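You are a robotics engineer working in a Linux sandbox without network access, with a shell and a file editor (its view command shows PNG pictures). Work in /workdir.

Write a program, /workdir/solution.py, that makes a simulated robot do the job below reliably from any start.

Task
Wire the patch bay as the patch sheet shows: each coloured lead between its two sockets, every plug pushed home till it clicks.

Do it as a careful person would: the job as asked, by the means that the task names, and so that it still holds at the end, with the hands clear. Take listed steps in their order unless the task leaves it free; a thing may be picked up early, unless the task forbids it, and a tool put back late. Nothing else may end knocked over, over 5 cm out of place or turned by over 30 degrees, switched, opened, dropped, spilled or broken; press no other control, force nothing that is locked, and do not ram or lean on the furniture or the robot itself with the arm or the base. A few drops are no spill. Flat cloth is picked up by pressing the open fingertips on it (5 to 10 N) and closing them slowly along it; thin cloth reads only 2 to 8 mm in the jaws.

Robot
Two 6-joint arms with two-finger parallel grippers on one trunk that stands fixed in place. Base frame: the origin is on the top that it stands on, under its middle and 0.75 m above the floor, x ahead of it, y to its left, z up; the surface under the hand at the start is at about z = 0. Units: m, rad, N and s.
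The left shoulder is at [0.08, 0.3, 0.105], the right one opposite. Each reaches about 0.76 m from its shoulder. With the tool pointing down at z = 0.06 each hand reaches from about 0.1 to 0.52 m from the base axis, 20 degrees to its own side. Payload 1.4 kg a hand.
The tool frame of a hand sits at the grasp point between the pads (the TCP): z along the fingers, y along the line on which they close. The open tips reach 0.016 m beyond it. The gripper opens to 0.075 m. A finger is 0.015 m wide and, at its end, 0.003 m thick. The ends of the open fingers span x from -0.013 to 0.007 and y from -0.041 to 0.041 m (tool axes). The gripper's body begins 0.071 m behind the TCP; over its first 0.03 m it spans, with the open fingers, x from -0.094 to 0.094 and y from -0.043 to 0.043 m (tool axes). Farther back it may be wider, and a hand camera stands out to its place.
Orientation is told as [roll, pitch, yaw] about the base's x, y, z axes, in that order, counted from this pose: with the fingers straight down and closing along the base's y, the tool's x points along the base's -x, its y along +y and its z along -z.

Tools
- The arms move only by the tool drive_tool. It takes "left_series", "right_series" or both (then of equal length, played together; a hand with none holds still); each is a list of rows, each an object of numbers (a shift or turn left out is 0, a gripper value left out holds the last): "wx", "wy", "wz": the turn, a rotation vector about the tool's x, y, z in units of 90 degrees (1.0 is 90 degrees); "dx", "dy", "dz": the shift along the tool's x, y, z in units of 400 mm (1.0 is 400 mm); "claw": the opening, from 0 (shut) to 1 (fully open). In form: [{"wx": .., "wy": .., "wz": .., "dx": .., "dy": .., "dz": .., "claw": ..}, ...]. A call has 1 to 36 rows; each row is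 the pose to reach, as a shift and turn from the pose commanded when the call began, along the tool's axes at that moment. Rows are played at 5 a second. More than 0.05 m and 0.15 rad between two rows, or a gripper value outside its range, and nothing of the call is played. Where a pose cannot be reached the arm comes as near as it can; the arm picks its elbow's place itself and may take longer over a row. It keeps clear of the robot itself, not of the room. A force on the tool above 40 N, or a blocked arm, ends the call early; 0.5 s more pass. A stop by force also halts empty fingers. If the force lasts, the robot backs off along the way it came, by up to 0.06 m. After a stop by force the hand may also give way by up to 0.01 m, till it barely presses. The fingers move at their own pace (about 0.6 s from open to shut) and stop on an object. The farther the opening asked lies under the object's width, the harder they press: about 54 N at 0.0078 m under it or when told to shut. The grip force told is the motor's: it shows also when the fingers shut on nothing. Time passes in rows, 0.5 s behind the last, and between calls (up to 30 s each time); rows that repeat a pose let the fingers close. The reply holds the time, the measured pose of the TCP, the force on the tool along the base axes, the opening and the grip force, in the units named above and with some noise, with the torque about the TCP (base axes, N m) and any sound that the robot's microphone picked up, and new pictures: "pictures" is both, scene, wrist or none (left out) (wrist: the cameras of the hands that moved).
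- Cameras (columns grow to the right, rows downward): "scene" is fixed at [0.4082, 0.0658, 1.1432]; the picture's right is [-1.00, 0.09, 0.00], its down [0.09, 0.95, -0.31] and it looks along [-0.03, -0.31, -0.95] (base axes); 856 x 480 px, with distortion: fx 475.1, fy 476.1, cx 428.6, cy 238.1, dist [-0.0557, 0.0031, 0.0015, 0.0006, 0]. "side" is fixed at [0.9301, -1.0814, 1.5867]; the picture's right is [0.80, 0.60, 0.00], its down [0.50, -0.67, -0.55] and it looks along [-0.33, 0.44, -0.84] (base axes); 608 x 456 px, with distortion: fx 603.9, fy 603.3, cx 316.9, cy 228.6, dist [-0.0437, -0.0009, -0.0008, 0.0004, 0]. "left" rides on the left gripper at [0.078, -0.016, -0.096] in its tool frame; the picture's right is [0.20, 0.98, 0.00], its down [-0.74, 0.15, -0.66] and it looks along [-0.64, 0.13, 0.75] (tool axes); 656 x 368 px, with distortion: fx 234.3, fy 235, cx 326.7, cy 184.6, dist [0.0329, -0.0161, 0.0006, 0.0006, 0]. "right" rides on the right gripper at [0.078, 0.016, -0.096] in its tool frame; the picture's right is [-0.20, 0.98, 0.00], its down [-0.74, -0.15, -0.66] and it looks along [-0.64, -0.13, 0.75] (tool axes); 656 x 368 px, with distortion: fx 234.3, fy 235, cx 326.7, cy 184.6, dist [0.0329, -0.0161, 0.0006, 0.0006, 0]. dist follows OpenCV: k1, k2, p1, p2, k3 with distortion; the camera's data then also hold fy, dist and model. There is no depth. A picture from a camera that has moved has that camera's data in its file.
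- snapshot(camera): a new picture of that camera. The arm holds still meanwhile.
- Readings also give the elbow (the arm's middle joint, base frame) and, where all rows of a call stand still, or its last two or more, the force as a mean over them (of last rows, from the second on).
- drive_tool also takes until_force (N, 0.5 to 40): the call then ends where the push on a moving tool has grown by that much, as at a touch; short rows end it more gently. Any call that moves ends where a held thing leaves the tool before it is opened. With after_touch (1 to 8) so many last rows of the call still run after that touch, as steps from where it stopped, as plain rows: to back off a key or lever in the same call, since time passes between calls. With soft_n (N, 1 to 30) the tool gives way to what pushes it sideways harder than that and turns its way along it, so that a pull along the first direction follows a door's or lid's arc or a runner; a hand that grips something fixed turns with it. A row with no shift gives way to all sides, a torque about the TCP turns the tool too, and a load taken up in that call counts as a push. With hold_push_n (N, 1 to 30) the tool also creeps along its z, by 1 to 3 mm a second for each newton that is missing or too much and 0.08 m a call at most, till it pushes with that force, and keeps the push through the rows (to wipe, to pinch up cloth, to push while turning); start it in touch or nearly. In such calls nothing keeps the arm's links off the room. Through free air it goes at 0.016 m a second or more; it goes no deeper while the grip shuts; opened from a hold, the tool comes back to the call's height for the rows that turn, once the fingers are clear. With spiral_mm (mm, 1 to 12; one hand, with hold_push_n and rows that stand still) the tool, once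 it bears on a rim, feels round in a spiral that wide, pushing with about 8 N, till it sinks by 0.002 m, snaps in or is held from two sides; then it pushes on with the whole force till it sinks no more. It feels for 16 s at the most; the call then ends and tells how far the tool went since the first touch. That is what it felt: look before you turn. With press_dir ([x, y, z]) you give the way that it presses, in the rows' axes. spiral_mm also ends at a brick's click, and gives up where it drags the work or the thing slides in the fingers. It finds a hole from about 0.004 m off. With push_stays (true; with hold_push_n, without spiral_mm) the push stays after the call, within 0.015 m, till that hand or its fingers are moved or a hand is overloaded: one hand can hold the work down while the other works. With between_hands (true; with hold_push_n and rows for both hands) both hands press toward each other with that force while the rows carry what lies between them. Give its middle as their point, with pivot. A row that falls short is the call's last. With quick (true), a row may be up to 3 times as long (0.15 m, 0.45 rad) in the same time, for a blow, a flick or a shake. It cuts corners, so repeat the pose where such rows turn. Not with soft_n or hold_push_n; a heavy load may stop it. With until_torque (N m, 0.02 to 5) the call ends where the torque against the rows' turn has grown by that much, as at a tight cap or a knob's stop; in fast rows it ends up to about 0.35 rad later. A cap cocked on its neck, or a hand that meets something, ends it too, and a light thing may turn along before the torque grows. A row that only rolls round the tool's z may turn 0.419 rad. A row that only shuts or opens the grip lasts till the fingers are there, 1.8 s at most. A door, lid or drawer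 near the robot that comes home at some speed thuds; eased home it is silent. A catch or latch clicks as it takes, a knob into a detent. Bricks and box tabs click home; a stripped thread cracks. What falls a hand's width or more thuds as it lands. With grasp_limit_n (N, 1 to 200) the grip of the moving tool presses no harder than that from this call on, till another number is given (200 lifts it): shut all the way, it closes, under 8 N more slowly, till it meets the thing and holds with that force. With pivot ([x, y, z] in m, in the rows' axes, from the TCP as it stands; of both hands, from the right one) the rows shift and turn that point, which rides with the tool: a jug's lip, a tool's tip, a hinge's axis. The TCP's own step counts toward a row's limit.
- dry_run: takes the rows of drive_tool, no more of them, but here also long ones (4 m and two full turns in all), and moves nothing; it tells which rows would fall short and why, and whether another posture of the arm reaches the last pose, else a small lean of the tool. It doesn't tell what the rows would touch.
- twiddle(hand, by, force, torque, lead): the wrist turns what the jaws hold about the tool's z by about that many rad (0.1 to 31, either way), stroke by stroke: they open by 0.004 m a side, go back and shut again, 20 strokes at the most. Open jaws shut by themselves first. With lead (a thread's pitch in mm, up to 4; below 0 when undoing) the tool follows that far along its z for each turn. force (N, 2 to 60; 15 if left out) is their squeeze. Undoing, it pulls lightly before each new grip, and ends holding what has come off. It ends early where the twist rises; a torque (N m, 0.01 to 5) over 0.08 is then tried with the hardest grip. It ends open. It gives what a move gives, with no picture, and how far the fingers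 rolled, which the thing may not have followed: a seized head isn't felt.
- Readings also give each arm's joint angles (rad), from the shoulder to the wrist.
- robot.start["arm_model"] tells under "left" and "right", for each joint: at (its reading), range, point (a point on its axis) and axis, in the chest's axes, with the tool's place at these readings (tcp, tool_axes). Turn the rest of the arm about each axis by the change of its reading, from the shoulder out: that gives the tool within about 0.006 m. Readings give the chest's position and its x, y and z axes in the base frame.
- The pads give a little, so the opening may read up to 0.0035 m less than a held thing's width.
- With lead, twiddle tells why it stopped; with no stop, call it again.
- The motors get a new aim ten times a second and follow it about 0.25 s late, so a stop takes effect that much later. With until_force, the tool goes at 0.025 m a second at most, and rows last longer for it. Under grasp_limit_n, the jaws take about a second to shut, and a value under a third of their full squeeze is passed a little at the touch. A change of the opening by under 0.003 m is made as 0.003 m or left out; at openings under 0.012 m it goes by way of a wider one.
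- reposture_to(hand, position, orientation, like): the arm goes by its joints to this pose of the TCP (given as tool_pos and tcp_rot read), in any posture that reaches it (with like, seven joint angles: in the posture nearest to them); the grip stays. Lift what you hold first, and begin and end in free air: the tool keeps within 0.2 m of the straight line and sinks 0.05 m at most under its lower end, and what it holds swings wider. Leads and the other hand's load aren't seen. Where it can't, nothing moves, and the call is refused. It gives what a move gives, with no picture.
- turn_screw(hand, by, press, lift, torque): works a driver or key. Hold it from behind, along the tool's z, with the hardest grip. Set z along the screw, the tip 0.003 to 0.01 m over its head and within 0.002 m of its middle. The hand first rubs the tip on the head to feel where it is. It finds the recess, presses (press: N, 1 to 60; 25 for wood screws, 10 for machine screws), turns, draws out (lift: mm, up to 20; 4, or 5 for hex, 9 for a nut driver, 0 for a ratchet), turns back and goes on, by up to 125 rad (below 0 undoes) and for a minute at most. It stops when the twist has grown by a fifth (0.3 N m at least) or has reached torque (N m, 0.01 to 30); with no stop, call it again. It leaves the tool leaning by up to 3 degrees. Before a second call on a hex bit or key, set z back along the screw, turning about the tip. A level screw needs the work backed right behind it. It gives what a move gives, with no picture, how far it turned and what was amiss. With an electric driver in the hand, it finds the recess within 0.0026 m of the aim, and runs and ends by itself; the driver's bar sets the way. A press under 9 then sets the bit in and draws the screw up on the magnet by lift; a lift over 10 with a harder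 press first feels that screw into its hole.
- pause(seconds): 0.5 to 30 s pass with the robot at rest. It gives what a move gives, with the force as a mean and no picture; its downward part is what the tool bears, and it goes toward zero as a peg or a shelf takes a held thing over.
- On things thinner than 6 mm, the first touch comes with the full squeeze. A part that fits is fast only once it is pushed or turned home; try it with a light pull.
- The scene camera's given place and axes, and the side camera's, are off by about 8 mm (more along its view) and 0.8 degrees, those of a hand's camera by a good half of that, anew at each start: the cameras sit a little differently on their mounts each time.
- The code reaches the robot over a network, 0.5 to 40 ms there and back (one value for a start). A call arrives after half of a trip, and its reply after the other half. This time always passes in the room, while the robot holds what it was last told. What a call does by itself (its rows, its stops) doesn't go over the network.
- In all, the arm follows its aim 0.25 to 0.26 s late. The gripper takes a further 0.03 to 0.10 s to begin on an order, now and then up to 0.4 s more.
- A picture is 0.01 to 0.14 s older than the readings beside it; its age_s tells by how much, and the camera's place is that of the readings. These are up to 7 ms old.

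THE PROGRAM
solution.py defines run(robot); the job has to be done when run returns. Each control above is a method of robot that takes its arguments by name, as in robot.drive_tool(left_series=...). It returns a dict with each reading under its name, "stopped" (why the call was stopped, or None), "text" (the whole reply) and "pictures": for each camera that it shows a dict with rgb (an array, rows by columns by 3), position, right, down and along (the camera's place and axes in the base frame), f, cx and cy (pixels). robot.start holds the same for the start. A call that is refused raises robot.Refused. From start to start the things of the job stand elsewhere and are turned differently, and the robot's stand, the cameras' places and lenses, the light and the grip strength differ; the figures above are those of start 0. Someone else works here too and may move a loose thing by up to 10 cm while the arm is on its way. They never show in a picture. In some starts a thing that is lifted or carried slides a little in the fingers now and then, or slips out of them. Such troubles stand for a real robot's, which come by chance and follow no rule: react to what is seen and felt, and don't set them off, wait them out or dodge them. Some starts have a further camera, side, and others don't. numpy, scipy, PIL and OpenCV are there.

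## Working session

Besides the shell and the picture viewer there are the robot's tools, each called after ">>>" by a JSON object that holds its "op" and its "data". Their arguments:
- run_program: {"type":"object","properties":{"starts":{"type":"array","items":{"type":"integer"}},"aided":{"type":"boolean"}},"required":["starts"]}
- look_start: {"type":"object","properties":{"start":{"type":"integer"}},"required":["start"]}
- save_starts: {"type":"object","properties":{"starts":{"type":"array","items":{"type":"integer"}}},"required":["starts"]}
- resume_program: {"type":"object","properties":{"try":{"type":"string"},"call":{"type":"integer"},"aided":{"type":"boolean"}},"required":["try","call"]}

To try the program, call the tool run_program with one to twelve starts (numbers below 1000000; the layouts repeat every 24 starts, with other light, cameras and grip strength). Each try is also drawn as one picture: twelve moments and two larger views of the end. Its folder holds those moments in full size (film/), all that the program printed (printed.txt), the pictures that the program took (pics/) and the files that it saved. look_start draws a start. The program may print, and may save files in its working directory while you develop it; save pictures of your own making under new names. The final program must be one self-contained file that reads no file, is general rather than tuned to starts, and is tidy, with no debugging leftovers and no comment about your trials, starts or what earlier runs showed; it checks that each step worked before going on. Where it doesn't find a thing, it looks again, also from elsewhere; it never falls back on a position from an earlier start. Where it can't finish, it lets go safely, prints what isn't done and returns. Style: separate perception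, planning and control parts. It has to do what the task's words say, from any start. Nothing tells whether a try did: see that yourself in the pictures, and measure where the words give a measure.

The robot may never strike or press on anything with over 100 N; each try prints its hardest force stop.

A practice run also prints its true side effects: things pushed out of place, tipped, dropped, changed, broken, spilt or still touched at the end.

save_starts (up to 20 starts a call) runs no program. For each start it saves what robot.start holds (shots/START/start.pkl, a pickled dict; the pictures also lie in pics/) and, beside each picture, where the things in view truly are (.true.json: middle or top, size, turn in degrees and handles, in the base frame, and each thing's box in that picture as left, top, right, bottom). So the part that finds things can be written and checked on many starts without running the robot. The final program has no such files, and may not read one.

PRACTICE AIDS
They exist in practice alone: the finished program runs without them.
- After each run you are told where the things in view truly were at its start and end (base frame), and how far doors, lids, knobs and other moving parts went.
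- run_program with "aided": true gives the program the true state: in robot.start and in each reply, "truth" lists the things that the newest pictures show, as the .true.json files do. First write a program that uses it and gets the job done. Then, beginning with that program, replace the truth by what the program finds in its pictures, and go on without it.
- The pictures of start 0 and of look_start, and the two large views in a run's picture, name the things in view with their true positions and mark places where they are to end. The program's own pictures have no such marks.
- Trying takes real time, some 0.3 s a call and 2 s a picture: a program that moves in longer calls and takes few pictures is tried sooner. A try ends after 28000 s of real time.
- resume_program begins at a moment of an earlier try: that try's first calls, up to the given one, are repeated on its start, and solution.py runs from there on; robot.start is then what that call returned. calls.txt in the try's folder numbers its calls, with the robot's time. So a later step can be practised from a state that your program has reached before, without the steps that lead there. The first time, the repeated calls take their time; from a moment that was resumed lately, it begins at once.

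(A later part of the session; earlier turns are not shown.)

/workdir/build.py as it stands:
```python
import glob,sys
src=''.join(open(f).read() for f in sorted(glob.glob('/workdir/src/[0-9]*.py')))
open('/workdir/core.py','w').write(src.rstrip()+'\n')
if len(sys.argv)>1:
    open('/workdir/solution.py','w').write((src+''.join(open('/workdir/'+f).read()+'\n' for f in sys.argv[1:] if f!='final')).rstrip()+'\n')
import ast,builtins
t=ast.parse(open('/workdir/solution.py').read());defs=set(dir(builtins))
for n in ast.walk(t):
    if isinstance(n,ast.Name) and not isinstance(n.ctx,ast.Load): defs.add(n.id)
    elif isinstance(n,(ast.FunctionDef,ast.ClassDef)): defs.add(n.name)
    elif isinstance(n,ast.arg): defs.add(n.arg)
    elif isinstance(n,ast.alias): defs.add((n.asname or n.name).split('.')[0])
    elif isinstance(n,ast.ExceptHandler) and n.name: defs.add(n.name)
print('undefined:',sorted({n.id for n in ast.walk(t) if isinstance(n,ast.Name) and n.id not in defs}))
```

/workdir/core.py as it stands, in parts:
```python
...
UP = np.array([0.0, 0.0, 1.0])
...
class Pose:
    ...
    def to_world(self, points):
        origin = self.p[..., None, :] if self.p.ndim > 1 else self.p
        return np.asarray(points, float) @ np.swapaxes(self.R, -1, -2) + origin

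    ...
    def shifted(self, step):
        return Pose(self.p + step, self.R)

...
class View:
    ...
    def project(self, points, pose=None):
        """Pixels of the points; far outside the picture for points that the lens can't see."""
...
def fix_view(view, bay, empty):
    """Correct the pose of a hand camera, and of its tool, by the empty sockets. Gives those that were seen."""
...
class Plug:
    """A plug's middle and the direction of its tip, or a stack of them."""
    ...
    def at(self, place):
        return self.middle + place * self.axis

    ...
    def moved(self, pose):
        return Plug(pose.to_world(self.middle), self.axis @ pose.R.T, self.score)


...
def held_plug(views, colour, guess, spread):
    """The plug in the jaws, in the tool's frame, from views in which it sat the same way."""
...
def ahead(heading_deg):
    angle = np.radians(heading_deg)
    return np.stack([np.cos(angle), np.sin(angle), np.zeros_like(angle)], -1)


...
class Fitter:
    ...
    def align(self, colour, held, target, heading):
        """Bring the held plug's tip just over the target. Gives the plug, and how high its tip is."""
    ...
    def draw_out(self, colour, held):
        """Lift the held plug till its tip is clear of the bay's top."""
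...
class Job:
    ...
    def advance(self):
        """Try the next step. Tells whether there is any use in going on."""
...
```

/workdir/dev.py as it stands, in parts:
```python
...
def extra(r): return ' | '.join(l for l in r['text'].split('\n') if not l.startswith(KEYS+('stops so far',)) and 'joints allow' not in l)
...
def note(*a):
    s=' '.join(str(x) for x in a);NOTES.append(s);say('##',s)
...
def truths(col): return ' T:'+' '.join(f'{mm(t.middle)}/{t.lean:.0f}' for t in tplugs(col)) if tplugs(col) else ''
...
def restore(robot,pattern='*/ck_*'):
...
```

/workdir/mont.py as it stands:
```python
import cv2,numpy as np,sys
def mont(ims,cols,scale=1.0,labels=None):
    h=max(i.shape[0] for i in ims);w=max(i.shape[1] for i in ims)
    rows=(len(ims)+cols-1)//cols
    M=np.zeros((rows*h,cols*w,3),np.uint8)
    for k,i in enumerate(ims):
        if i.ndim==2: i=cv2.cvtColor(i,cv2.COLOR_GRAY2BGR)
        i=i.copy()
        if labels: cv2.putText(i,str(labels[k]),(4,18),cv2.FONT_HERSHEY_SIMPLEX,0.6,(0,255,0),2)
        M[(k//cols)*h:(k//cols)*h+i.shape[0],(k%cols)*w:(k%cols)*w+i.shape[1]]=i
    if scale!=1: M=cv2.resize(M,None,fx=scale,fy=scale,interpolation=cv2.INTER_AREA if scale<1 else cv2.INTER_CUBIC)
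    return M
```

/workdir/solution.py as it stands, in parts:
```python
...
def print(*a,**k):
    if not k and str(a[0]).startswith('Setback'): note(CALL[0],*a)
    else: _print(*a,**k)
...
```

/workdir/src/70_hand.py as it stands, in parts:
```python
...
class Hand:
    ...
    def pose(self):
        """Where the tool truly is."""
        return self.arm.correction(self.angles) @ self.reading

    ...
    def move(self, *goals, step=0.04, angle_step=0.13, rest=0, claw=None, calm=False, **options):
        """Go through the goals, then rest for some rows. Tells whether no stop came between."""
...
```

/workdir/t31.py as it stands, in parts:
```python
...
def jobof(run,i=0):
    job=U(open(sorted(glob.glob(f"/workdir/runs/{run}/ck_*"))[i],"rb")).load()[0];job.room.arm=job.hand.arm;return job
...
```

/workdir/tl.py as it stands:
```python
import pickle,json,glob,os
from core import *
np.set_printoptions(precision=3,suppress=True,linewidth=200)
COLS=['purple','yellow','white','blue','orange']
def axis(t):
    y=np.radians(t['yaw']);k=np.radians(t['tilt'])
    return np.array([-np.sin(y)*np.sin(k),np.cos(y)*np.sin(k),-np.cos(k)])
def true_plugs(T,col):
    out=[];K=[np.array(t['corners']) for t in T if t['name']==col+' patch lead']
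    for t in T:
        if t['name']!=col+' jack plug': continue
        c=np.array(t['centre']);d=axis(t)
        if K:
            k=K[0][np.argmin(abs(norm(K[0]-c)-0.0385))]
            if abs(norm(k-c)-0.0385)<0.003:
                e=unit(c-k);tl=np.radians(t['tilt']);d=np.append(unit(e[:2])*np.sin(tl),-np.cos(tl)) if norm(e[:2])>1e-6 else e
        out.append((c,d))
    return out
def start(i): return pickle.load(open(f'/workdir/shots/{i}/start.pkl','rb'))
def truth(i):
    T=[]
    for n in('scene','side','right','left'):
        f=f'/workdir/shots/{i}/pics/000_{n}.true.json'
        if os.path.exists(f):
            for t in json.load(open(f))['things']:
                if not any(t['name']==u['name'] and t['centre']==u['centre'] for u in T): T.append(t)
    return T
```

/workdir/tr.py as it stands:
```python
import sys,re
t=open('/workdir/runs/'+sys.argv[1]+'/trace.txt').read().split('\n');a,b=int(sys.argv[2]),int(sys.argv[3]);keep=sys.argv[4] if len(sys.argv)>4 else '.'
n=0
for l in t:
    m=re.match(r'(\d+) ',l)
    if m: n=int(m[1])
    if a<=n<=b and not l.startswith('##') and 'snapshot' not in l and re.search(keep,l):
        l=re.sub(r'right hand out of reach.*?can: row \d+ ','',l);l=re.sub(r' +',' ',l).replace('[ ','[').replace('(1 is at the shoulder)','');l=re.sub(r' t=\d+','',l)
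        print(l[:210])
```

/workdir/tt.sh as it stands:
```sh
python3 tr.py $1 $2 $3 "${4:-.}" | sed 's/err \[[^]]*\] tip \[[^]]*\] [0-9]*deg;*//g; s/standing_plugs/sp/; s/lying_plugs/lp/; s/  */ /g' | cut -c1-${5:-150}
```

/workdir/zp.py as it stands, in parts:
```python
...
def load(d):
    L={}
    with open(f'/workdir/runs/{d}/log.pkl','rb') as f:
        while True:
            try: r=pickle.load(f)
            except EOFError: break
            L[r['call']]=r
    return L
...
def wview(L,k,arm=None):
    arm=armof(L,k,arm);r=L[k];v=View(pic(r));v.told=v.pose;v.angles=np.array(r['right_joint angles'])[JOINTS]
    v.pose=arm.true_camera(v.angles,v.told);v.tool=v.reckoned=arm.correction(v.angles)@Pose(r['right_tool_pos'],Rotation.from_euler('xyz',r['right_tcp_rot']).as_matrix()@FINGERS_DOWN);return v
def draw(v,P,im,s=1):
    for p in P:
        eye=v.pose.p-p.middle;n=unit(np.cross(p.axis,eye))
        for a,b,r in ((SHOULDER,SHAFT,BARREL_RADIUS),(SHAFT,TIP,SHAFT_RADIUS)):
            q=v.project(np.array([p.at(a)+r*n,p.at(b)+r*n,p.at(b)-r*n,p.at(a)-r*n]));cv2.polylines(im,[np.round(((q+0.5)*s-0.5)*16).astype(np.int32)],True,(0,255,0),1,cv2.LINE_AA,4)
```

```bash
cd /workdir && sh tt.sh 046_start3002 100 182 . 210 | cut -c1-170
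```

```text
100 take.find_lead p=[256 -485 106] -15/0/0 e=[-0 -1 1] w=75.0 
101 take.find_lead p=[256 -485 106] -15/0/0 e=[0 -1 1] w=75.0 
 lp yellow [220 -526 7]/90 1.04 [220 -477 7]/90 0.97 T:[222 -528 7]/90 [223 -480 7]/90
 < find_lead ((P([219.5 -526.1 7.2] [-1. 0.01 0. ] 1.04), P([219.8 -477.2 7.2] [-1. -0.01 0. ] 0.97)), )
 grasp G([235 -526 7] -0.015 0.0 -0/-34)
102 take.pinch p=[233 -526 67] -1/-27/-0 e=[-1 -0 -1] w=28.6 
103 take.pinch p=[233 -527 30] -0/-34/0 e=[-2 -1 1] w=28.6 
 lp yellow [219 -525 7]/90 1.06 T:[222 -528 7]/90 [223 -480 7]/90
 grasp G([234 -525 7] -0.015 0.0 -0/-34)
104 take.pinch p=[234 -524 8] -0/-34/-0 e=[-1 -1 3] w=28.6 
105 take.pinch p=[234 -525 7] -0/-34/-0 e=[-1 -1 2] w=12.6 
 < pinch P([8.5 -0.0 20.5] [0.83 0. 0.56] 0.00)
106 take.stand_up p=[219 -524 83] -60/55/-0 e=[-1 1 -1] w=12.6 
 held th=58 [11.0 -0.4 17.5] 1.00 tip [215.6 -518.9 28.8] lean 2.6 n 0 fix [0.0 0.0 0.0] T:[220 -526 66]/3 [235 -505 35]/26
 < stand_up P([11.0 -0.4 17.5] [0.85 -0. 0.53] 1.00)
107 take.hoist p=[218 -522 386] -60/57/-0 e=[-1 1 -3] w=12.6 
 hanging 1 T:[216 -529 368]/1 [268 -518 277]/10 [76 45 89]
 < hoist 1
 < take (P([11.0 -0.4 17.5] [0.85 -0. 0.53] 1.00), 1)
108 set_in.land p=[285 -347 386] -34/57/-0 e=[-1 -0 -3] w=12.6 
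109 set_in.land p=[279 -341 134] -43/58/-0 e=[-1 1 -0] w=12.6 
110 set_in.land p=[272 -354 111] -44/58/-0 e=[-1 0 -0] w=12.6 
 held th=57 [10.6 -0.9 18.2] 0.97 tip [270.4 -354.2 57.6] lean 0.7 n 3 fix [1.5 -0.4 1.0] T:[271 -355 96]/0 [321 -315 83]/6
 sp yellow [320 -314 83]/4 1.18 T:[271 -355 96]/0 [321 -315 83]/6
 < find_standing P([320.1 -314.0 83.0] [-0.05 -0.05 -1. ] 1.18)
 < land (P([10.6 -0.9 18.2] [0.84 -0.01 0.54] 0.97), P([320.1 -314.0 83.0] [-0.05 -0.05 -1. ] 1.18))
111 seat.align p=[272 -354 107] -44/57/0 e=[-1 -0 -0] w=12.6 
 held th=57 [10.4 -1.1 18.0] 0.97 tip [271.0 -353.5 53.6] lean 0.5 n 4 fix [1.5 -0.4 0.9] T:[271 -354 92]/0 [321 -316 83]/6
112 seat.align p=[271 -353 102] -44/57/-0 e=[-1 -0 -1] w=12.6 
 held th=57 [10.4 -1.0 17.8] 0.95 tip [270.1 -353.5 48.7] lean 0.6 n 4 fix [1.4 -1.2 0.9] T:[270 -354 87]/0 [321 -316 83]/6
 < align (P([10.4 -1.0 17.8] [0.84 -0. 0.55] 0.95), 0.0037)
113 seat.push_in p=[271 -353 93] -44/57/-0 e=[3 -1 4] w=12.6 
114 seat.push_in p=[271 -354 88] -44/57/-0 e=[5 -2 7] w=12.6 
115 seat.push_in p=[271 -354 85] -44/57/-0 e=[10 -3 16] w=12.6 
116 seat.push_in p=[271 -354 78] -44/57/-0 e=[17 -3 21] w=12.6 
 < push_in 0.0164
117 set_in.seat p=[271 -354 81] -45/58/1 e=[1 -1 2] w=12.6 
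118 set_in.seat p=[271 -354 79] -45/57/0 e=[-0 0 1] w=24.6 
 seated_plug yellow [269 -352 65]/0 1.02 T:[271 -355 66]/1 [321 -317 83]/7
 < seat P([269.2 -352.3 65.0] [0. -0.01 -1. ] 1.02)
119 set_in.step_back p=[248 -334 83] -44/57/-0 e=[-2 0 -3] w=24.6 
 sp yellow [318 -314 81]/9 0.96 [331 -321 84]/17 0.83 T:[271 -355 66]/1 [321 -317 83]/7
 sp yellow [318 -314 81]/9 0.96 T:[271 -355 66]/1 [321 -317 83]/7
 < find_standing P([318.5 -313.9 80.6] [0.13 -0.09 -0.99] 0.96)
 < step_back P([318.5 -313.9 80.6] [0.13 -0.09 -0.99] 0.96)
120 take_free.take_upright p=[293 -295 98] -44/56/-0 e=[-4 -1 -2] w=40.6 
 sp yellow [319 -314 83]/5 1.06 T:[271 -355 66]/1 [321 -317 83]/7
 < find_standing P([318.9 -314.2 83.4] [-0.01 -0.08 -1. ] 1.06)
121 take_free.take_upright p=[320 -315 95] -44/55/-0 e=[-1 0 1] w=40.6 
122 take_free.take_upright p=[320 -315 94] -44/55/-0 e=[-1 0 -0] w=12.7 
 < take_upright P([7.8 -0.0 17.3] [0.79 -0. 0.61] 0.00)
123 take_free.draw_out p=[318 -316 106] -43/55/-1 e=[-2 -0 -4] w=12.7 
 < take_free P([7.8 -0.0 17.3] [0.79 -0. 0.61] 0.00)
 < set_in (P([7.8 -0.0 17.3] [0.79 -0. 0.61] 0.00), True)
124 bring.finish p=[308 -354 109] -61/52/-0 e=[-1 2 -2] w=12.7 
125 seat.align p=[309 -354 104] -62/52/0 e=[-1 2 1] w=12.7 
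 held th=56 [6.2 -0.9 17.7] 0.96 tip [307.7 -350.8 54.9] lean 3.6 n 2 fix [1.5 -0.2 0.5] T:[271 -355 66]/1 [310 -355 93]/10
126 seat.align p=[308 -354 97] -61/55/-1 e=[-1 1 -1] w=12.7 
 held th=56 [6.2 -0.5 18.0] 0.96 tip [307.4 -354.2 47.6] lean 1.4 n 2 fix [1.1 -1.3 0.6] T:[271 -355 66]/1 [309 -356 86]/7
127 seat.align p=[307 -354 97] -61/55/-1 e=[-2 0 -3] w=12.7 
 held th=57 [6.1 -0.5 18.1] 0.96 tip [306.9 -354.7 46.8] lean 1.7 n 2 fix [1.4 -1.9 0.5] T:[271 -355 66]/1 [308 -356 86]/7
128 seat.align p=[310 -351 100] -63/57/1 e=[-0 1 -1] w=12.7 
 held th=57 [6.0 -0.4 18.3] 0.97 tip [311.0 -352.2 50.5] lean 0.6 n 2 fix [1.2 -1.5 0.5] T:[271 -355 66]/1 [311 -353 89]/5
129 seat.align p=[307 -351 98] -62/57/0 e=[-0 1 -2] w=12.7 
 held th=57 [5.9 -0.4 18.2] 0.97 tip [306.9 -351.1 48.6] lean 0.5 n 3 fix [-0.1 -0.0 1.0] T:[271 -355 66]/1 [308 -354 87]/5
130 seat.align p=[308 -352 98] -63/57/1 e=[-1 2 -2] w=12.7 
 held th=57 [5.9 -0.4 18.3] 0.97 tip [309.4 -353.2 48.5] lean 0.3 n 2 fix [1.7 -1.1 0.3] T:[271 -355 66]/1 [309 -354 87]/5
 < align (P([5.9 -0.4 18.3] [0.84 -0. 0.55] 0.97), 0.0035)
131 seat.push_in p=[307 -353 94] -62/57/0 e=[1 -0 7] w=12.7 
132 seat.push_in p=[307 -353 94] -62/57/0 e=[2 -1 9] w=12.7 
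 < push_in -0.0002
133 finish.seat p=[307 -354 102] -62/57/0 e=[-2 1 -4] w=12.7 
134 seat.align p=[308 -354 101] -62/57/-0 e=[-1 1 -2] w=12.7 
 held th=58 [5.8 -0.4 18.3] 0.98 tip [308.8 -354.4 51.2] lean 0.9 n 2 fix [1.4 -1.0 0.5] T:[271 -355 66]/1 [309 -355 90]/5
 < align (P([5.8 -0.4 18.3] [0.85 -0. 0.53] 0.98), 0.0062)
135 seat.push_in p=[307 -352 94] -60/56/-1 e=[0 1 4] w=12.7 
136 seat.push_in p=[308 -353 94] -61/57/-1 e=[2 -1 8] w=12.7 
 < push_in -0.0003
137 finish.seat p=[309 -355 105] -61/57/-1 e=[-1 -0 -3] w=12.7 
138 seat.align p=[308 -349 103] -62/57/1 e=[0 2 1] w=12.7 
 held th=58 [6.5 -0.6 18.1] 0.98 tip [308.1 -350.6 53.9] lean 0.9 n 2 fix [1.4 -1.6 1.0] T:[271 -355 66]/1 [309 -352 92]/6
139 seat.align p=[306 -350 98] -62/57/-0 e=[-1 2 -0] w=12.7 
 held th=59 [6.4 -0.6 18.0] 0.97 tip [305.4 -351.9 47.9] lean 1.5 n 2 fix [1.6 -2.1 0.5] T:[271 -355 66]/1 [306 -353 87]/6
140 seat.align p=[307 -349 98] -63/59/2 e=[0 2 -1] w=12.7 
 held th=59 [6.1 -0.6 18.2] 0.96 tip [308.5 -350.4 48.6] lean 0.6 n 2 fix [1.3 -1.5 0.5] T:[271 -355 66]/1 [308 -352 87]/5
141 seat.align p=[306 -350 98] -63/58/2 e=[-1 2 -2] w=12.7 
 held th=59 [6.0 -0.6 18.2] 0.95 tip [307.0 -351.2 47.8] lean 0.6 n 2 fix [1.8 -1.8 0.3] T:[271 -355 66]/1 [307 -352 87]/5
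 < align (P([6.0 -0.6 18.2] [0.86 -0.01 0.51] 0.95), 0.0028)
142 seat.push_in p=[304 -350 94] -63/58/1 e=[1 -0 7] w=12.7 
143 seat.push_in p=[304 -350 94] -63/59/1 e=[2 -1 9] w=12.7 
 < push_in -0.0000
144 finish.seat p=[305 -350 101] -63/59/1 e=[-2 2 -3] w=12.7 
145 seat.align p=[308 -349 101] -61/59/-0 e=[-2 2 -2] w=12.7 
 held th=60 [5.9 -0.6 18.5] 0.97 tip [308.1 -351.3 50.9] lean 1.4 n 2 fix [0.9 -1.7 0.4] T:[271 -355 66]/1 [309 -353 90]/5
146 seat.align p=[311 -351 101] -62/59/-0 e=[-2 2 -1] w=12.7 
 held th=60 [6.2 -0.7 18.3] 0.97 tip [311.5 -351.3 51.1] lean 1.3 n 2 fix [1.5 -0.7 0.9] T:[271 -355 66]/1 [312 -352 90]/5
147 seat.align p=[311 -352 99] -62/59/-0 e=[-0 1 -1] w=12.7 
 held th=60 [6.1 -0.7 18.3] 0.97 tip [311.3 -352.9 48.6] lean 1.1 n 2 fix [1.8 -1.0 0.3] T:[271 -355 66]/1 [312 -353 88]/4
148 seat.align p=[310 -352 99] -62/59/-0 e=[0 1 -1] w=12.7 
 held th=60 [6.2 -0.7 18.2] 0.97 tip [310.4 -352.7 49.0] lean 0.9 n 2 fix [1.5 -1.0 0.7] T:[271 -355 66]/1 [311 -354 88]/5
 < align (P([6.2 -0.7 18.2] [0.86 -0. 0.5 ] 0.97), 0.0040)
149 seat.push_in p=[308 -352 94] -60/59/-1 e=[2 -1 7] w=12.7 
150 seat.push_in p=[308 -352 94] -61/59/-1 e=[3 -2 10] w=12.7 
 < push_in 0.0000
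151 finish.seat p=[309 -352 102] -61/59/-1 e=[-0 1 -3] w=12.7 
152 seat.align p=[308 -353 102] -62/59/-0 e=[1 1 -1] w=12.7 
 held th=60 [6.0 -0.7 18.3] 0.95 tip [308.0 -354.4 52.8] lean 1.4 n 2 fix [1.4 -1.6 0.7] T:[271 -355 66]/1 [309 -355 91]/5
153 seat.align p=[306 -352 99] -62/59/-0 e=[-0 1 -1] w=12.7 
 held th=60 [6.1 -0.7 18.2] 0.95 tip [305.8 -354.8 49.0] lean 1.0 n 2 fix [1.4 -2.0 0.6] T:[271 -355 66]/1 [306 -355 88]/5
154 seat.align p=[306 -351 99] -61/59/-0 e=[-1 1 -1] w=12.7 
 held th=59 [6.0 -0.7 18.2] 0.94 tip [305.5 -352.6 49.1] lean 0.5 n 3 fix [0.0 -0.5 0.7] T:[271 -355 66]/1 [307 -354 88]/5
155 seat.align p=[307 -352 99] -62/59/-0 e=[-1 1 -0] w=12.7 
 held th=59 [6.1 -0.6 18.1] 0.95 tip [307.5 -354.1 49.0] lean 0.7 n 2 fix [1.5 -1.6 0.5] T:[271 -355 66]/1 [308 -354 88]/5
 < align (P([6.1 -0.6 18.1] [0.86 -0.01 0.51] 0.95), 0.0040)
156 seat.push_in p=[307 -352 94] -61/59/-1 e=[2 -1 8] w=12.7 
157 seat.push_in p=[306 -352 94] -61/60/-0 e=[2 -1 11] w=12.7 
 < push_in -0.0003
158 finish.seat p=[306 -354 101] -61/59/-1 e=[-1 -0 -3] w=12.7 
159 seat.align p=[310 -356 101] -61/59/-1 e=[-1 0 -2] w=12.7 
 held th=59 [5.8 -0.8 18.1] 0.96 tip [310.7 -358.0 51.8] lean 1.1 n 2 fix [1.7 -1.3 0.3] T:[271 -355 66]/1 [311 -357 91]/5
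160 seat.align p=[310 -354 101] -62/59/0 e=[-0 1 1] w=12.7 
 held th=59 [5.7 -0.7 18.4] 0.96 tip [310.8 -356.9 51.9] lean 0.5 n 2 fix [1.3 -1.9 0.6] T:[271 -355 66]/1 [311 -357 90]/5
 < align (P([5.7 -0.7 18.4] [0.86 -0.01 0.51] 0.96), 0.0069)
161 seat.push_in p=[308 -354 94] -61/59/-1 e=[0 -1 6] w=12.7 
162 seat.push_in p=[308 -355 93] -61/59/-1 e=[2 -2 12] w=12.7 
 < push_in -0.0000
163 finish.seat p=[310 -353 103] -61/59/-1 e=[-1 1 -3] w=12.7 
164 seat.align p=[306 -348 101] -62/59/0 e=[-1 1 -2] w=12.7 
 held th=61 [6.2 -0.9 17.9] 0.96 tip [305.8 -349.2 51.7] lean 1.8 n 2 fix [1.3 -2.0 0.7] T:[271 -355 66]/1 [307 -350 90]/7
 < align (P([6.2 -0.9 17.9] [0.87 -0.02 0.49] 0.96), 0.0067)
165 seat.push_in p=[304 -347 94] -61/59/-1 e=[0 -0 4] w=12.7 
166 seat.push_in p=[304 -347 94] -61/59/-1 e=[1 -1 9] w=12.7 
 < push_in -0.0003
167 finish.seat p=[306 -347 104] -61/59/-1 e=[-2 1 -4] w=12.7 
168 seat.align p=[312 -351 103] -62/60/0 e=[-1 3 0] w=12.7 
 held th=61 [6.3 -1.1 18.1] 0.98 tip [312.4 -351.5 53.3] lean 0.9 n 2 fix [1.5 -0.5 0.7] T:[271 -355 66]/1 [313 -352 92]/6
169 seat.align p=[311 -355 98] -61/60/-1 e=[-1 1 -1] w=12.7 
 held th=61 [6.3 -1.0 18.2] 0.97 tip [311.3 -356.9 47.8] lean 1.0 n 2 fix [1.8 -1.2 0.4] T:[271 -355 66]/1 [312 -356 87]/6
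170 seat.align p=[310 -352 97] -61/60/-1 e=[-2 1 -3] w=12.7 
 held th=61 [6.2 -1.1 18.2] 0.96 tip [310.4 -355.0 46.9] lean 1.0 n 2 fix [1.5 -2.0 0.5] T:[271 -355 66]/1 [311 -355 86]/6
171 seat.align p=[312 -352 99] -61/60/-1 e=[-2 0 -3] w=12.7 
 held th=60 [6.0 -1.2 18.3] 0.95 tip [311.3 -354.2 49.3] lean 1.0 n 2 fix [1.1 -1.2 0.8] T:[271 -355 66]/1 [312 -354 88]/6
 < align (P([6.0 -1.2 18.3] [0.87 -0.01 0.5 ] 0.95), 0.0043)
172 seat.push_in p=[312 -350 94] -60/60/-1 e=[0 -1 5] w=12.7 
173 seat.push_in p=[311 -351 94] -61/60/-1 e=[1 -1 8] w=12.7 
 < push_in -0.0002
174 finish.seat p=[313 -351 104] -61/60/-1 e=[-1 1 -3] w=12.7 
175 seat.align p=[307 -350 102] -62/60/-0 e=[1 1 -1] w=12.7 
 held th=60 [6.1 -1.0 17.9] 0.95 tip [306.8 -353.3 52.2] lean 1.2 n 2 fix [1.5 -1.9 0.7] T:[271 -355 66]/1 [307 -353 91]/7
176 seat.align p=[304 -349 99] -62/60/-0 e=[0 1 -1] w=12.7 
 held th=60 [6.2 -0.9 18.0] 0.94 tip [304.4 -352.0 48.8] lean 1.1 n 2 fix [1.6 -2.4 0.4] T:[271 -355 66]/1 [305 -351 88]/7
 < align (P([6.2 -0.9 18.0] [0.86 -0.02 0.51] 0.94), 0.0038)
177 seat.push_in p=[303 -348 94] -61/60/-0 e=[2 -1 7] w=12.7 
178 seat.push_in p=[303 -349 94] -61/60/-0 e=[2 -2 10] w=12.7 
 < push_in 0.0001
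179 finish.seat p=[303 -349 102] -61/60/-1 e=[-1 1 -3] w=12.7 
180 let_go p=[304 -348 103] -62/60/-0 e=[-0 1 -2] w=31.6 
181 let_go.back_off p=[290 -326 112] -62/60/-0 e=[-1 -1 -1] w=31.6 
182 let_go.leave p=[284 -316 230] -54/33/-0 e=[-2 -1 0] w=31.6 
```

```bash
cd /workdir && grep -h "take_boot p=" runs/046_start3000/trace.txt | head -3; for d in runs/045_* runs/046_*; do echo -n "${d:5}: "; grep -h "take_boot p=" $d/trace.txt | grep -o " w=[0-9.]*" | cut -c4- | awk '$1<20{printf "%s ", $1}' ; echo; done | cut -c1-150;  python3 tr.py 046_start3002 124 135 held | cut -c1-230
```

```text
045_start1008: 
045_start1009: 
045_start1010: 
045_start1011: 
045_start1012: 
045_start1013: 
045_start1014: 
045_start1016: 
045_start1017: 
045_start1018: 
045_start1019: 
045_start1020: 
046_start3000: 
046_start3002: 
046_start3004: 
046_start3008: 
046_start3013: 
046_start3014: 
046_start3015: 
046_start3016: 
046_start3017: 
046_start3018: 
046_start3020: 
046_start3021: 
 held th=56 [6.2 -0.9 17.7] 0.96 tip [307.7 -350.8 54.9] lean 3.6 err [-1.4 2.0 0.3] tip [-0.2 -2.1 -0.2] 6deg n 2 fix [1.5 -0.2 0.5] T:[271 -355 66]/1 [310 -355 93]/10
 held th=56 [6.2 -0.5 18.0] 0.96 tip [307.4 -354.2 47.6] lean 1.4 err [-1.0 1.2 0.1] tip [-0.2 -2.6 -0.1] 6deg n 2 fix [1.1 -1.3 0.6] T:[271 -355 66]/1 [309 -356 86]/7
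 held th=57 [6.1 -0.5 18.1] 0.96 tip [306.9 -354.7 46.8] lean 1.7 err [-0.2 0.6 -0.7] tip [0.4 -3.2 -1.0] 6deg n 2 fix [1.4 -1.9 0.5] T:[271 -355 66]/1 [308 -356 86]/7
 held th=57 [6.0 -0.4 18.3] 0.97 tip [311.0 -352.2 50.5] lean 0.6 err [-0.5 0.9 0.0] tip [-1.1 4.0 -0.1] 5deg n 2 fix [1.2 -1.5 0.5] T:[271 -355 66]/1 [311 -353 89]/5
 held th=57 [5.9 -0.4 18.2] 0.97 tip [306.9 -351.1 48.6] lean 0.5 err [-1.5 2.8 0.1] tip [-0.1 -0.3 -0.1] 5deg n 3 fix [-0.1 -0.0 1.0] T:[271 -355 66]/1 [308 -354 87]/5
 held th=57 [5.9 -0.4 18.3] 0.97 tip [309.4 -353.2 48.5] lean 0.3 err [0.2 0.8 -0.0] tip [-0.6 4.0 -0.2] 5deg n 2 fix [1.7 -1.1 0.3] T:[271 -355 66]/1 [309 -354 87]/5
 held th=58 [5.8 -0.4 18.3] 0.98 tip [308.8 -354.4 51.2] lean 0.9 err [0.3 0.2 -0.3] tip [0.9 -2.6 -0.4] 4deg n 2 fix [1.4 -1.0 0.5] T:[271 -355 66]/1 [309 -355 90]/5
```

```bash
cd /workdir && cat pv.py; cat zp.py | head -40; python3 pv.py 046_start3002:121,125,130,146
```

```text
# pv.py run:call,call,... [run:call,...]  -> v/a.png, wrist pictures turned upright and brightened
from zp import *
ims=[];lab=[];crop='full' not in sys.argv
for a in sys.argv[1:]:
    if ':' not in a: continue
    d,ks=a.split(':');L=load(d)
    for k in map(int,ks.split(',')):
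        while "right" not in L.get(k,{}).get("pictures",{}): k-=1
        r=L[k];cam='right' if 'right' in r['pictures'] else list(r['pictures'])[0]
        im=pic(r,cam)['rgb'][...,::-1]
        if cam=='right':
            im=im[::-1,::-1]
            if crop: im=im[40:,150:550]
        ims.append((255*(im/255.)**0.6).astype(np.uint8));lab.append(f'{d[9:]}:{k}')
cv2.imwrite('v/a.png',mont(ims,min(len(ims),4 if crop else 2),1,lab))
import sys,pickle
from tl import *
from mont import mont
def load(d):
    L={}
    with open(f'/workdir/runs/{d}/log.pkl','rb') as f:
        while True:
            try: r=pickle.load(f)
            except EOFError: break
            L[r['call']]=r
    return L
def pic(r,cam='right'):
    p=dict(r['pictures'][cam]);p['rgb']=cv2.imdecode(p['rgb'],1);return p
def armof(L,k,arm0=None):
    arm=arm0 or Arm(L[0],'right');arm.offsets,arm.mount,arm.shift=L[k]['cal'];return arm
def wview(L,k,arm=None):
    arm=armof(L,k,arm);r=L[k];v=View(pic(r));v.told=v.pose;v.angles=np.array(r['right_joint angles'])[JOINTS]
    v.pose=arm.true_camera(v.angles,v.told);v.tool=v.reckoned=arm.correction(v.angles)@Pose(r['right_tool_pos'],Rotation.from_euler('xyz',r['right_tcp_rot']).as_matrix()@FINGERS_DOWN);return v
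def draw(v,P,im,s=1):
    for p in P:
        eye=v.pose.p-p.middle;n=unit(np.cross(p.axis,eye))
        for a,b,r in ((SHOULDER,SHAFT,BARREL_RADIUS),(SHAFT,TIP,SHAFT_RADIUS)):
            q=v.project(np.array([p.at(a)+r*n,p.at(b)+r*n,p.at(b)-r*n,p.at(a)-r*n]));cv2.polylines(im,[np.round(((q+0.5)*s-0.5)*16).astype(np.int32)],True,(0,255,0),1,cv2.LINE_AA,4)
```

View /workdir/v/a.png

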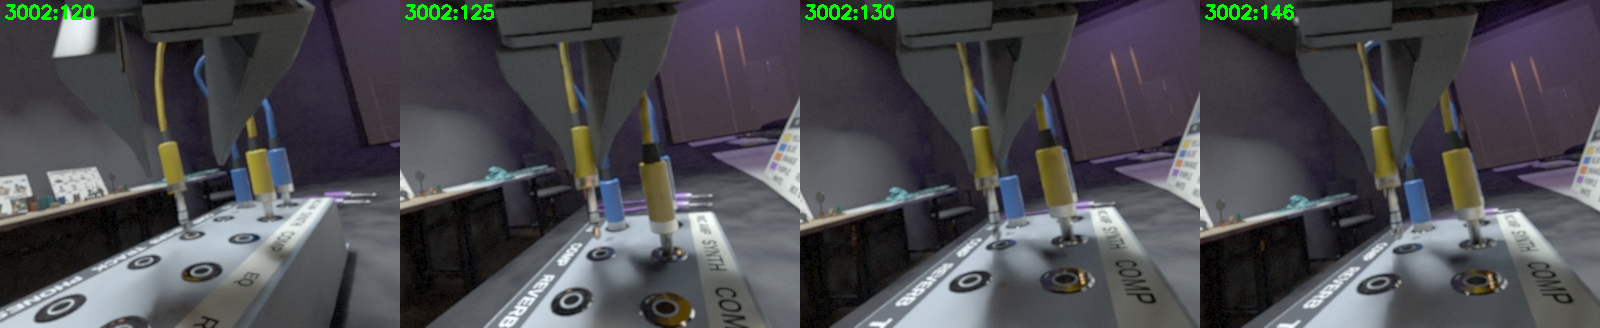

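```bash
cd /workdir && grep -h "take_boot" runs/046_start3000/trace.txt | head -3; ls runs/046_start3000; cat tr.py
```

```text
80 press.take_boot t=122 p=[309 -397 106] -62/15/0 e=[-1 0 2] w=24.8 
81 press.take_boot t=123 p=[310 -397 103] -62/15/0 e=[-1 -1 1] w=24.8 
82 press.take_boot t=125 p=[310 -397 102] -62/15/0 e=[-0 -0 0] w=7.4 
calls.txt
ck_0011_18.5_0.2988_0.0080.pkl
ck_0060_93.7_0.2135_-0.3445.pkl
ck_0090_134.3_0.2719_-0.3294.pkl
ck_0139_207.8_0.2696_-0.2864.pkl
ck_0190_285.4_0.2508_-0.2184.pkl
ck_0247_372.5_0.2511_-0.1751.pkl
ck_0301_456.5_0.2483_-0.1348.pkl
ck_0315_475.3_0.2083_-0.1805.pkl
ck_0343_515.3_0.2058_-0.1404.pkl
ck_0372_553.7_0.1964_-0.2425.pkl
ck_0390_581.8_0.2002_-0.2761.pkl
ck_0425_627.8_0.2130_-0.3446.pkl
ck_0439_647.9_0.1995_-0.2763.pkl
film
film.png
log.pkl
pics
printed.txt
solution.py
trace.txt
import sys,re
t=open('/workdir/runs/'+sys.argv[1]+'/trace.txt').read().split('\n');a,b=int(sys.argv[2]),int(sys.argv[3]);keep=sys.argv[4] if len(sys.argv)>4 else '.'
n=0
for l in t:
    m=re.match(r'(\d+) ',l)
    if m: n=int(m[1])
    if a<=n<=b and not l.startswith('##') and 'snapshot' not in l and re.search(keep,l):
        l=re.sub(r'right hand out of reach.*?can: row \d+ ','',l);l=re.sub(r' +',' ',l).replace('[ ','[').replace('(1 is at the shoulder)','');l=re.sub(r' t=\d+','',l)
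        print(l[:210])
```

```bash
cd /workdir && grep -l spiral *.py runs/*/solution.py 2>/dev/null | head; for d in runs/045_* runs/046_*; do echo -n "${d:5}: "; grep -h "take_boot t=" $d/trace.txt | grep -o " w=[0-9.]*" | cut -c4- | awk '$1<20{printf "%s ", $1}' ; echo; done | cut -c1-130
python3 - <<'E'
import glob,re,collections
C=collections.Counter()
for d in sorted(glob.glob('/workdir/runs/04[3-6]_*')):
    n=0
    for l in open(d+'/trace.txt'):
        if '< push_in' in l: n+=1
        if re.search(r'< seat|would not go into',l): C[n if '< seat' in l else 'fail']+=1;n=0
print(sorted(C.items(),key=str))
E
```

```text
e10.py
e3.py
runs/005_start0/solution.py
runs/012_start0/solution.py
045_start1008: 
045_start1009: 8.0 7.1 6.9 6.9 6.5 6.7 6.7 6.3 6.3 4.4 4.4 4.6 4.6 6.3 6.7 
045_start1010: 7.4 7.0 6.6 6.6 6.6 7.0 
045_start1011: 7.2 6.7 6.5 6.8 4.5 4.7 4.5 6.3 6.5 4.7 6.5 6.8 6.8 6.5 6.5 
045_start1012: 7.2 6.3 6.3 6.6 6.6 6.6 6.9 6.9 4.5 6.6 6.6 
045_start1013: 7.2 7.2 6.5 6.5 7.2 7.2 6.1 7.2 7.2 7.6 7.6 6.8 
045_start1014: 8.2 6.8 7.1 6.8 7.1 6.8 6.8 7.1 7.1 7.1 4.1 4.4 6.5 7.1 
045_start1016: 6.8 7.4 6.8 6.8 4.7 6.5 6.8 2.5 2.9 2.9 0.0 0.0 0.0 0.0 0.0 0.4 0.0 0.0 0.4 
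045_start1017: 7.5 7.3 6.5 6.5 7.0 6.5 7.0 7.0 7.0 6.5 6.5 7.0 
045_start1018: 6.9 6.8 7.0 7.0 6.3 6.7 6.7 6.0 6.1 6.1 6.6 
045_start1019: 7.0 7.4 6.8 6.7 6.2 6.2 7.9 7.3 6.5 7.1 
045_start1020: 7.3 7.6 6.7 7.0 7.0 6.7 6.7 6.7 7.3 6.7 7.8 7.8 
046_start3000: 7.4 6.5 6.8 6.8 7.1 6.5 6.5 7.1 7.1 7.1 7.7 
046_start3002: 6.4 7.0 6.7 6.4 6.4 6.2 6.7 6.3 7.6 6.7 
046_start3004: 7.3 7.3 6.9 6.6 6.1 6.7 6.7 7.0 7.9 7.0 
046_start3008: 7.0 6.5 7.0 7.0 7.0 6.3 6.6 7.1 7.0 6.6 
046_start3013: 7.0 7.0 6.7 6.5 7.0 6.0 3.5 7.0 6.5 7.0 6.3 
046_start3014: 6.4 7.0 6.4 6.4 6.4 6.2 6.2 4.5 4.5 4.5 6.2 6.7 6.2 6.7 6.7 
046_start3015: 6.6 6.6 4.5 4.8 4.5 4.5 4.5 4.5 4.5 4.5 4.5 4.5 4.5 4.5 6.6 4.5 4.5 4.5 4.5 3.3 4.5 4.5 3.3 4.5 4.5 4.5 3.3 4.5 4.5
046_start3016: 7.0 6.7 7.0 6.8 6.9 6.5 6.7 6.7 6.9 7.5 6.8 6.8 
046_start3017: 7.1 6.8 6.5 6.8 7.1 6.5 6.5 6.8 6.2 6.2 7.1 
046_start3018: 6.2 6.2 6.8 6.0 6.0 6.2 6.4 6.4 8.0 6.8 6.6 7.0 6.0 6.0 
046_start3020: 7.2 7.6 6.8 6.4 6.4 7.2 6.4 7.2 6.8 6.4 
046_start3021: 7.2 7.4 6.7 6.7 6.1 6.1 6.7 6.5 6.7 7.0 8.6 8.6 6.5 6.5 
[('fail', 3), (1, 431), (2, 29), (3, 1), (4, 2), (5, 2), (6, 2)]
```

```bash
cd /workdir && grep -n -B6 -A6 spiral e10.py | cut -c1-220; grep -i -h "spiral\|felt\|feel" runs/012_start0/printed.txt runs/005_start0/printed.txt runs/012_start0/trace.txt 2>/dev/null | cut -c1-500 | head; grep -n "def braced" -A14 src/50_arm.py
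```

```text
5-def insert(h,col,s,yaw):
6-    c,th=held(h,col);tip=c+0.0385*dirof(th);R=attitude(yaw,np.degrees(th))
7-    tag('hover');h.move(Pose.placing(tip,s+[0,0,0.007],R),step=0.02,rest=1,pictures='wrist');c,d=tp(h,col)[0]
8-    t=c+0.0385*(h.pose.R@dirof(th));e=s-t;e[2]=0
9-    tag('peck');h.move(h.aim.shifted(e),h.aim.shifted(e+[0,0,-0.005-(t[2]-s[2])]),step=0.004,rest=1,pictures='wrist');c,d=tp(h,col)[0]
10-    if c[2]>0.0815:
11:        tag('spiral');h.move(rest=4,hold_push_n=6,spiral_mm=5,press_dir=(h.command.R.T@-UP).tolist(),pictures='wrist');c,d=tp(h,col)[0];say(extra(h.reply))
12-        h.command=h.reading
13-    for k in range(5):
14-        tag('push');h.move(h.aim.shifted([0,0,-0.016 if k<2 else -0.008]),step=0.005,rest=1,pictures='wrist');tp(h,col)
15-        if 'snap' in h.reply['text']: break
16-    tag('relax');h.move(h.pose.shifted([0,0,-0.002]))
17-    h.move(claw=0.3,rest=1,pictures='wrist')
93:    def braced(self, goal, point, force):
94-        """What to aim at so that the soft joints hold the goal while a point of the tool exerts the force."""
95-        q, _ = self.inverse(goal)
96-        tool, points, axes = self.chain(q)
97-        torque = np.sum(axes * np.cross(tool.to_world(point) - points, force), axis=-1)
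98-        return self.forward(q + torque * self.GIVE_PER_NM)
99-
100-    def posture(self, goal, margin):
101-        """The joints' places at the true goal(s), and whether these can be had with that much room to the joints' limits."""
102-        bent, miss = self.inverse(goal.shifted(-self.shift), -0.1)
103-        q = bent - self.offsets - self.sag(bent)
104-        return self.chain(bent)[1], (miss < 5e-4) & ((q > self.low + margin) & (q < self.high - margin)).all(axis=-1)
105-
106-
107-class Calibration:
```

```bash
cd /workdir && ls runs/012_start0 runs/005_start0 | head -30; grep -i "spiral" runs/012_start0/calls.txt runs/005_start0/calls.txt | cut -c1-300 | head; head -c 1500 runs/012_start0/printed.txt
```

```text
runs/005_start0:
calls.txt
film
film.png
log.pkl
pics
printed.txt
solution.py
trace.txt

runs/012_start0:
calls.txt
film
film.png
log.pkl
pics
printed.txt
solution.py
trace.txt
Traceback (most recent call last):
  File "solution.py", line 503, in run
    try: main(robot)
         ~~~~^^^^^^^
  File "solution.py", line 591, in main
    lead(h,bay,*j,robot.start);dump();robot.snapshot(camera='side');LOG.append(dict(LOG[-1]))
    ~~~~^^^^^^^^^^^^^^^^^^^^^^
  File "solution.py", line 580, in lead
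    if abs(h.width-0.0128)>0.002: raise Trouble('grip')
                                  ^^^^^^^^^^^^^^^^^^^^^
<run_path>.Trouble: grip
```

```bash
cd /workdir && cat t31.py | head -20; cat > t60.py <<'E'
from zp import *
from t31 import jobof
L=load('046_start3002');job=jobof('046_start3002')
def taxis(t):
    y=np.radians(t['yaw']);k=np.radians(t['tilt'])
    return np.array([-np.sin(y)*np.sin(k),np.cos(y)*np.sin(k),-np.cos(k)])
ims=[]
for k in (112,130,134):
    v=wview(L,k);emp=[n for n in range(12) if n not in L[k]['filled']];fix_view(v,job.room.bay,emp)
    T=[t for t in L[k]['truth'] if t['name']=='yellow jack plug'];t=max(T,key=lambda t:t['centre'][2]);print(t)
    g=Plug([0.006,0,0.018],[0.84,0,0.55]) if k>112 else Plug([0.0104,0,0.018],[0.84,0,0.55]);h=held_plug([v],'yellow',g,0.003);w=h.moved(v.tool)
    c=v.project(w.at(0.012));s=5;x0,y0=(c-[55,75]).astype(int)
    big=cv2.resize(v.rgb[...,::-1],None,fx=s,fy=s,interpolation=cv2.INTER_CUBIC);big=(255*(big/255.)**0.6).astype(np.uint8);raw=big.copy()
    draw(v,[w],big,s)
    for hole in job.room.holes: cv2.circle(big,tuple(((v.project(hole)+0.5)*s).astype(int)),3,(0,0,255),-1)
    for im in (raw,big): ims.append(np.ascontiguousarray(im[max(y0,0)*s:(y0+150)*s,(x0+25)*s:(x0+85)*s][::-1,::-1]))
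cv2.imwrite('v/a.png',mont(ims,6,1,['']*6))
E
python3 t60.py | tail -3 | cut -c1-300
```

```text
from zp import *
import glob,core
class U(pickle.Unpickler):
    def persistent_load(s,k): return None if k in('robot','reply') else getattr(core,k[1:])
def jobof(run,i=0):
    job=U(open(sorted(glob.glob(f"/workdir/runs/{run}/ck_*"))[i],"rb")).load()[0];job.room.arm=job.hand.arm;return job
if __name__=='__main__':
  for run in ('030_start0',):
    job=jobof(run);F=job.fitter;room=job.room;arm=job.hand.arm
    for n,taken in ((0,[1,2]),(1,[2]),(2,[1,3]),(3,[4]),(4,[3]),(5,[4]),(6,[0]),(7,[0,1]),(9,[2]),(10,[3]),(11,[4])):
        h=best_heading(room,room.holes[n],taken);t=55 if n<6 else 45;p=tool_at(PAD,room.holes[n]+0.032*UP,h,t);o=room.holes[n]*[1,1,0]
        place=o-0.036*ahead(h);z=p.to_world(CORNER)[2]
        P=[stance_near(arm,room,CORNER,place+zz*UP,h,s) for zz,s in ((z+0.004,t),(z+0.03,min(t,50)),(0.275,42))]+[stance_near(arm,room,PAD,o-0.01*ahead(h)+0.23*UP,h,30.0),stance_near(arm,room,PAD,o-0.036*ahead(h)+0.22*UP,h,40.0)]
        print(n,h,*['%.0f/%.0f c%.0f t%.0f|'%(*stance_of(q),(q.to_world(CORNER)-o)@ahead(h)*1e3,(q.to_world(FINGERTIP)-o)@ahead(h)*1e3) for q in P],arm.reaches(tool_at(FINGERTIP,o+0.14*UP,h,15.),0.03),'%.0f'%(room.clearance(tool_at(FINGERTIP,o+0.09*UP,h,15.))*1e3))
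{'name': 'yellow jack plug', 'centre': [0.27, -0.354, 0.087], 'size': [0.014, 0.014, 0.077], 'yaw': 45.0, 'tilt': 0, 'foot_top_z': [0.049, 0.126]}
{'name': 'yellow jack plug', 'centre': [0.309, -0.354, 0.087], 'size': [0.014, 0.014, 0.077], 'yaw': 18.0, 'tilt': 5, 'foot_top_z': [0.048, 0.126]}
{'name': 'yellow jack plug', 'centre': [0.309, -0.355, 0.09], 'size': [0.014, 0.014, 0.077], 'yaw': 18.0, 'tilt': 5, 'foot_top_z': [0.051, 0.129]}
```

View /workdir/v/a.png

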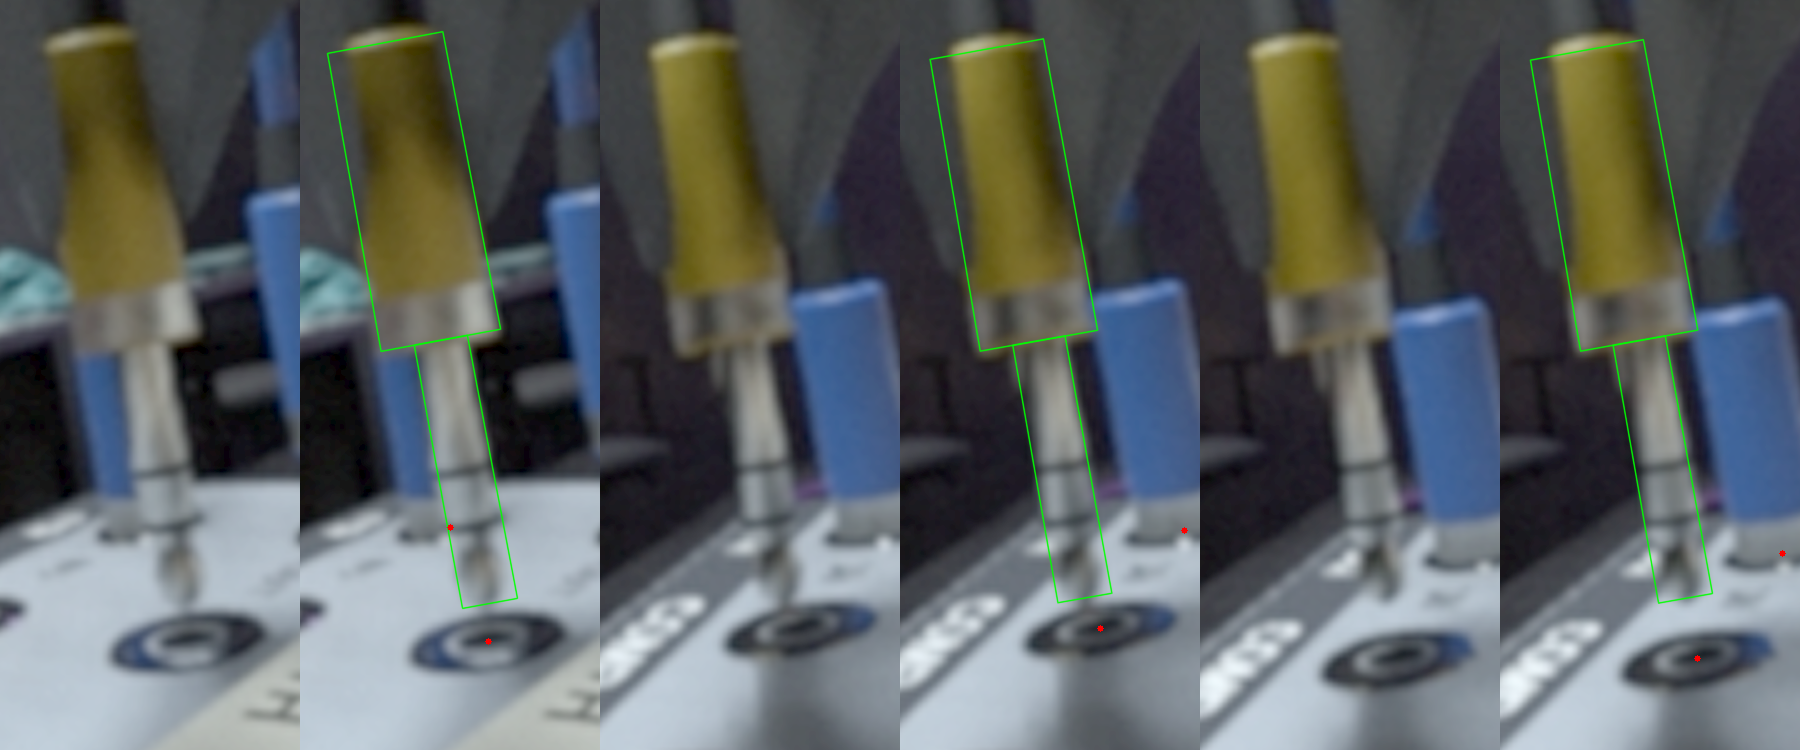

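```bash
cd /workdir && grep CHECKPOINT runs/046_start3002/trace.txt | head -4; cat > e26.py <<'E'
def main(robot):
    job,i=restore(robot);JOB[0]=job;F=job.fitter;hand=job.hand
    _seat=F.seat;N=[0]
    def seat(colour,held,number,heading):
        N[0]+=1
        if N[0]==1: return _seat(colour,held,number,heading)
        hole=job.room.holes[number]
        for a,l in ((0,0),(-2,2),(5,0),(2,-3),(0,3),(-3,-1)):
            held,height=F.align(colour,held,hole+a/1000*ahead(heading)+l/1000*ahead(heading+90),heading)
            top=hand.aim;z0=hand.pose.to_world(held.tip)[2]-height
            hand.move(top.shifted(-(height+0.002)*UP),step=0.007,rest=1)
            t0=hand.reply['clock'];d0=z0-hand.pose.to_world(held.tip)[2]
            hand.move(rest=4,hold_push_n=5,spiral_mm=7,press_dir=(hand.command.R.T@-UP).tolist(),pictures='wrist')
            note(a,l,f"d0 {d0*1000:.1f} d {(z0-hand.pose.to_world(held.tip)[2])*1000:.1f} {hand.reply['clock']-t0:.0f}s",truths(colour)[-22:],extra(hand.reply)[:150] if a==0 else '')
            hand.command=hand.reading
            F.draw_out(colour,held)
        raise KeyboardInterrupt
    F.seat=seat
    try: job.advance()
    except KeyboardInterrupt: pass
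E
python3 build.py dev.py e26.py
```

```text
CHECKPOINT 0 call 11
CHECKPOINT 1 call 98
CHECKPOINT 2 call 183
CHECKPOINT 3 call 198
undefined: []
```

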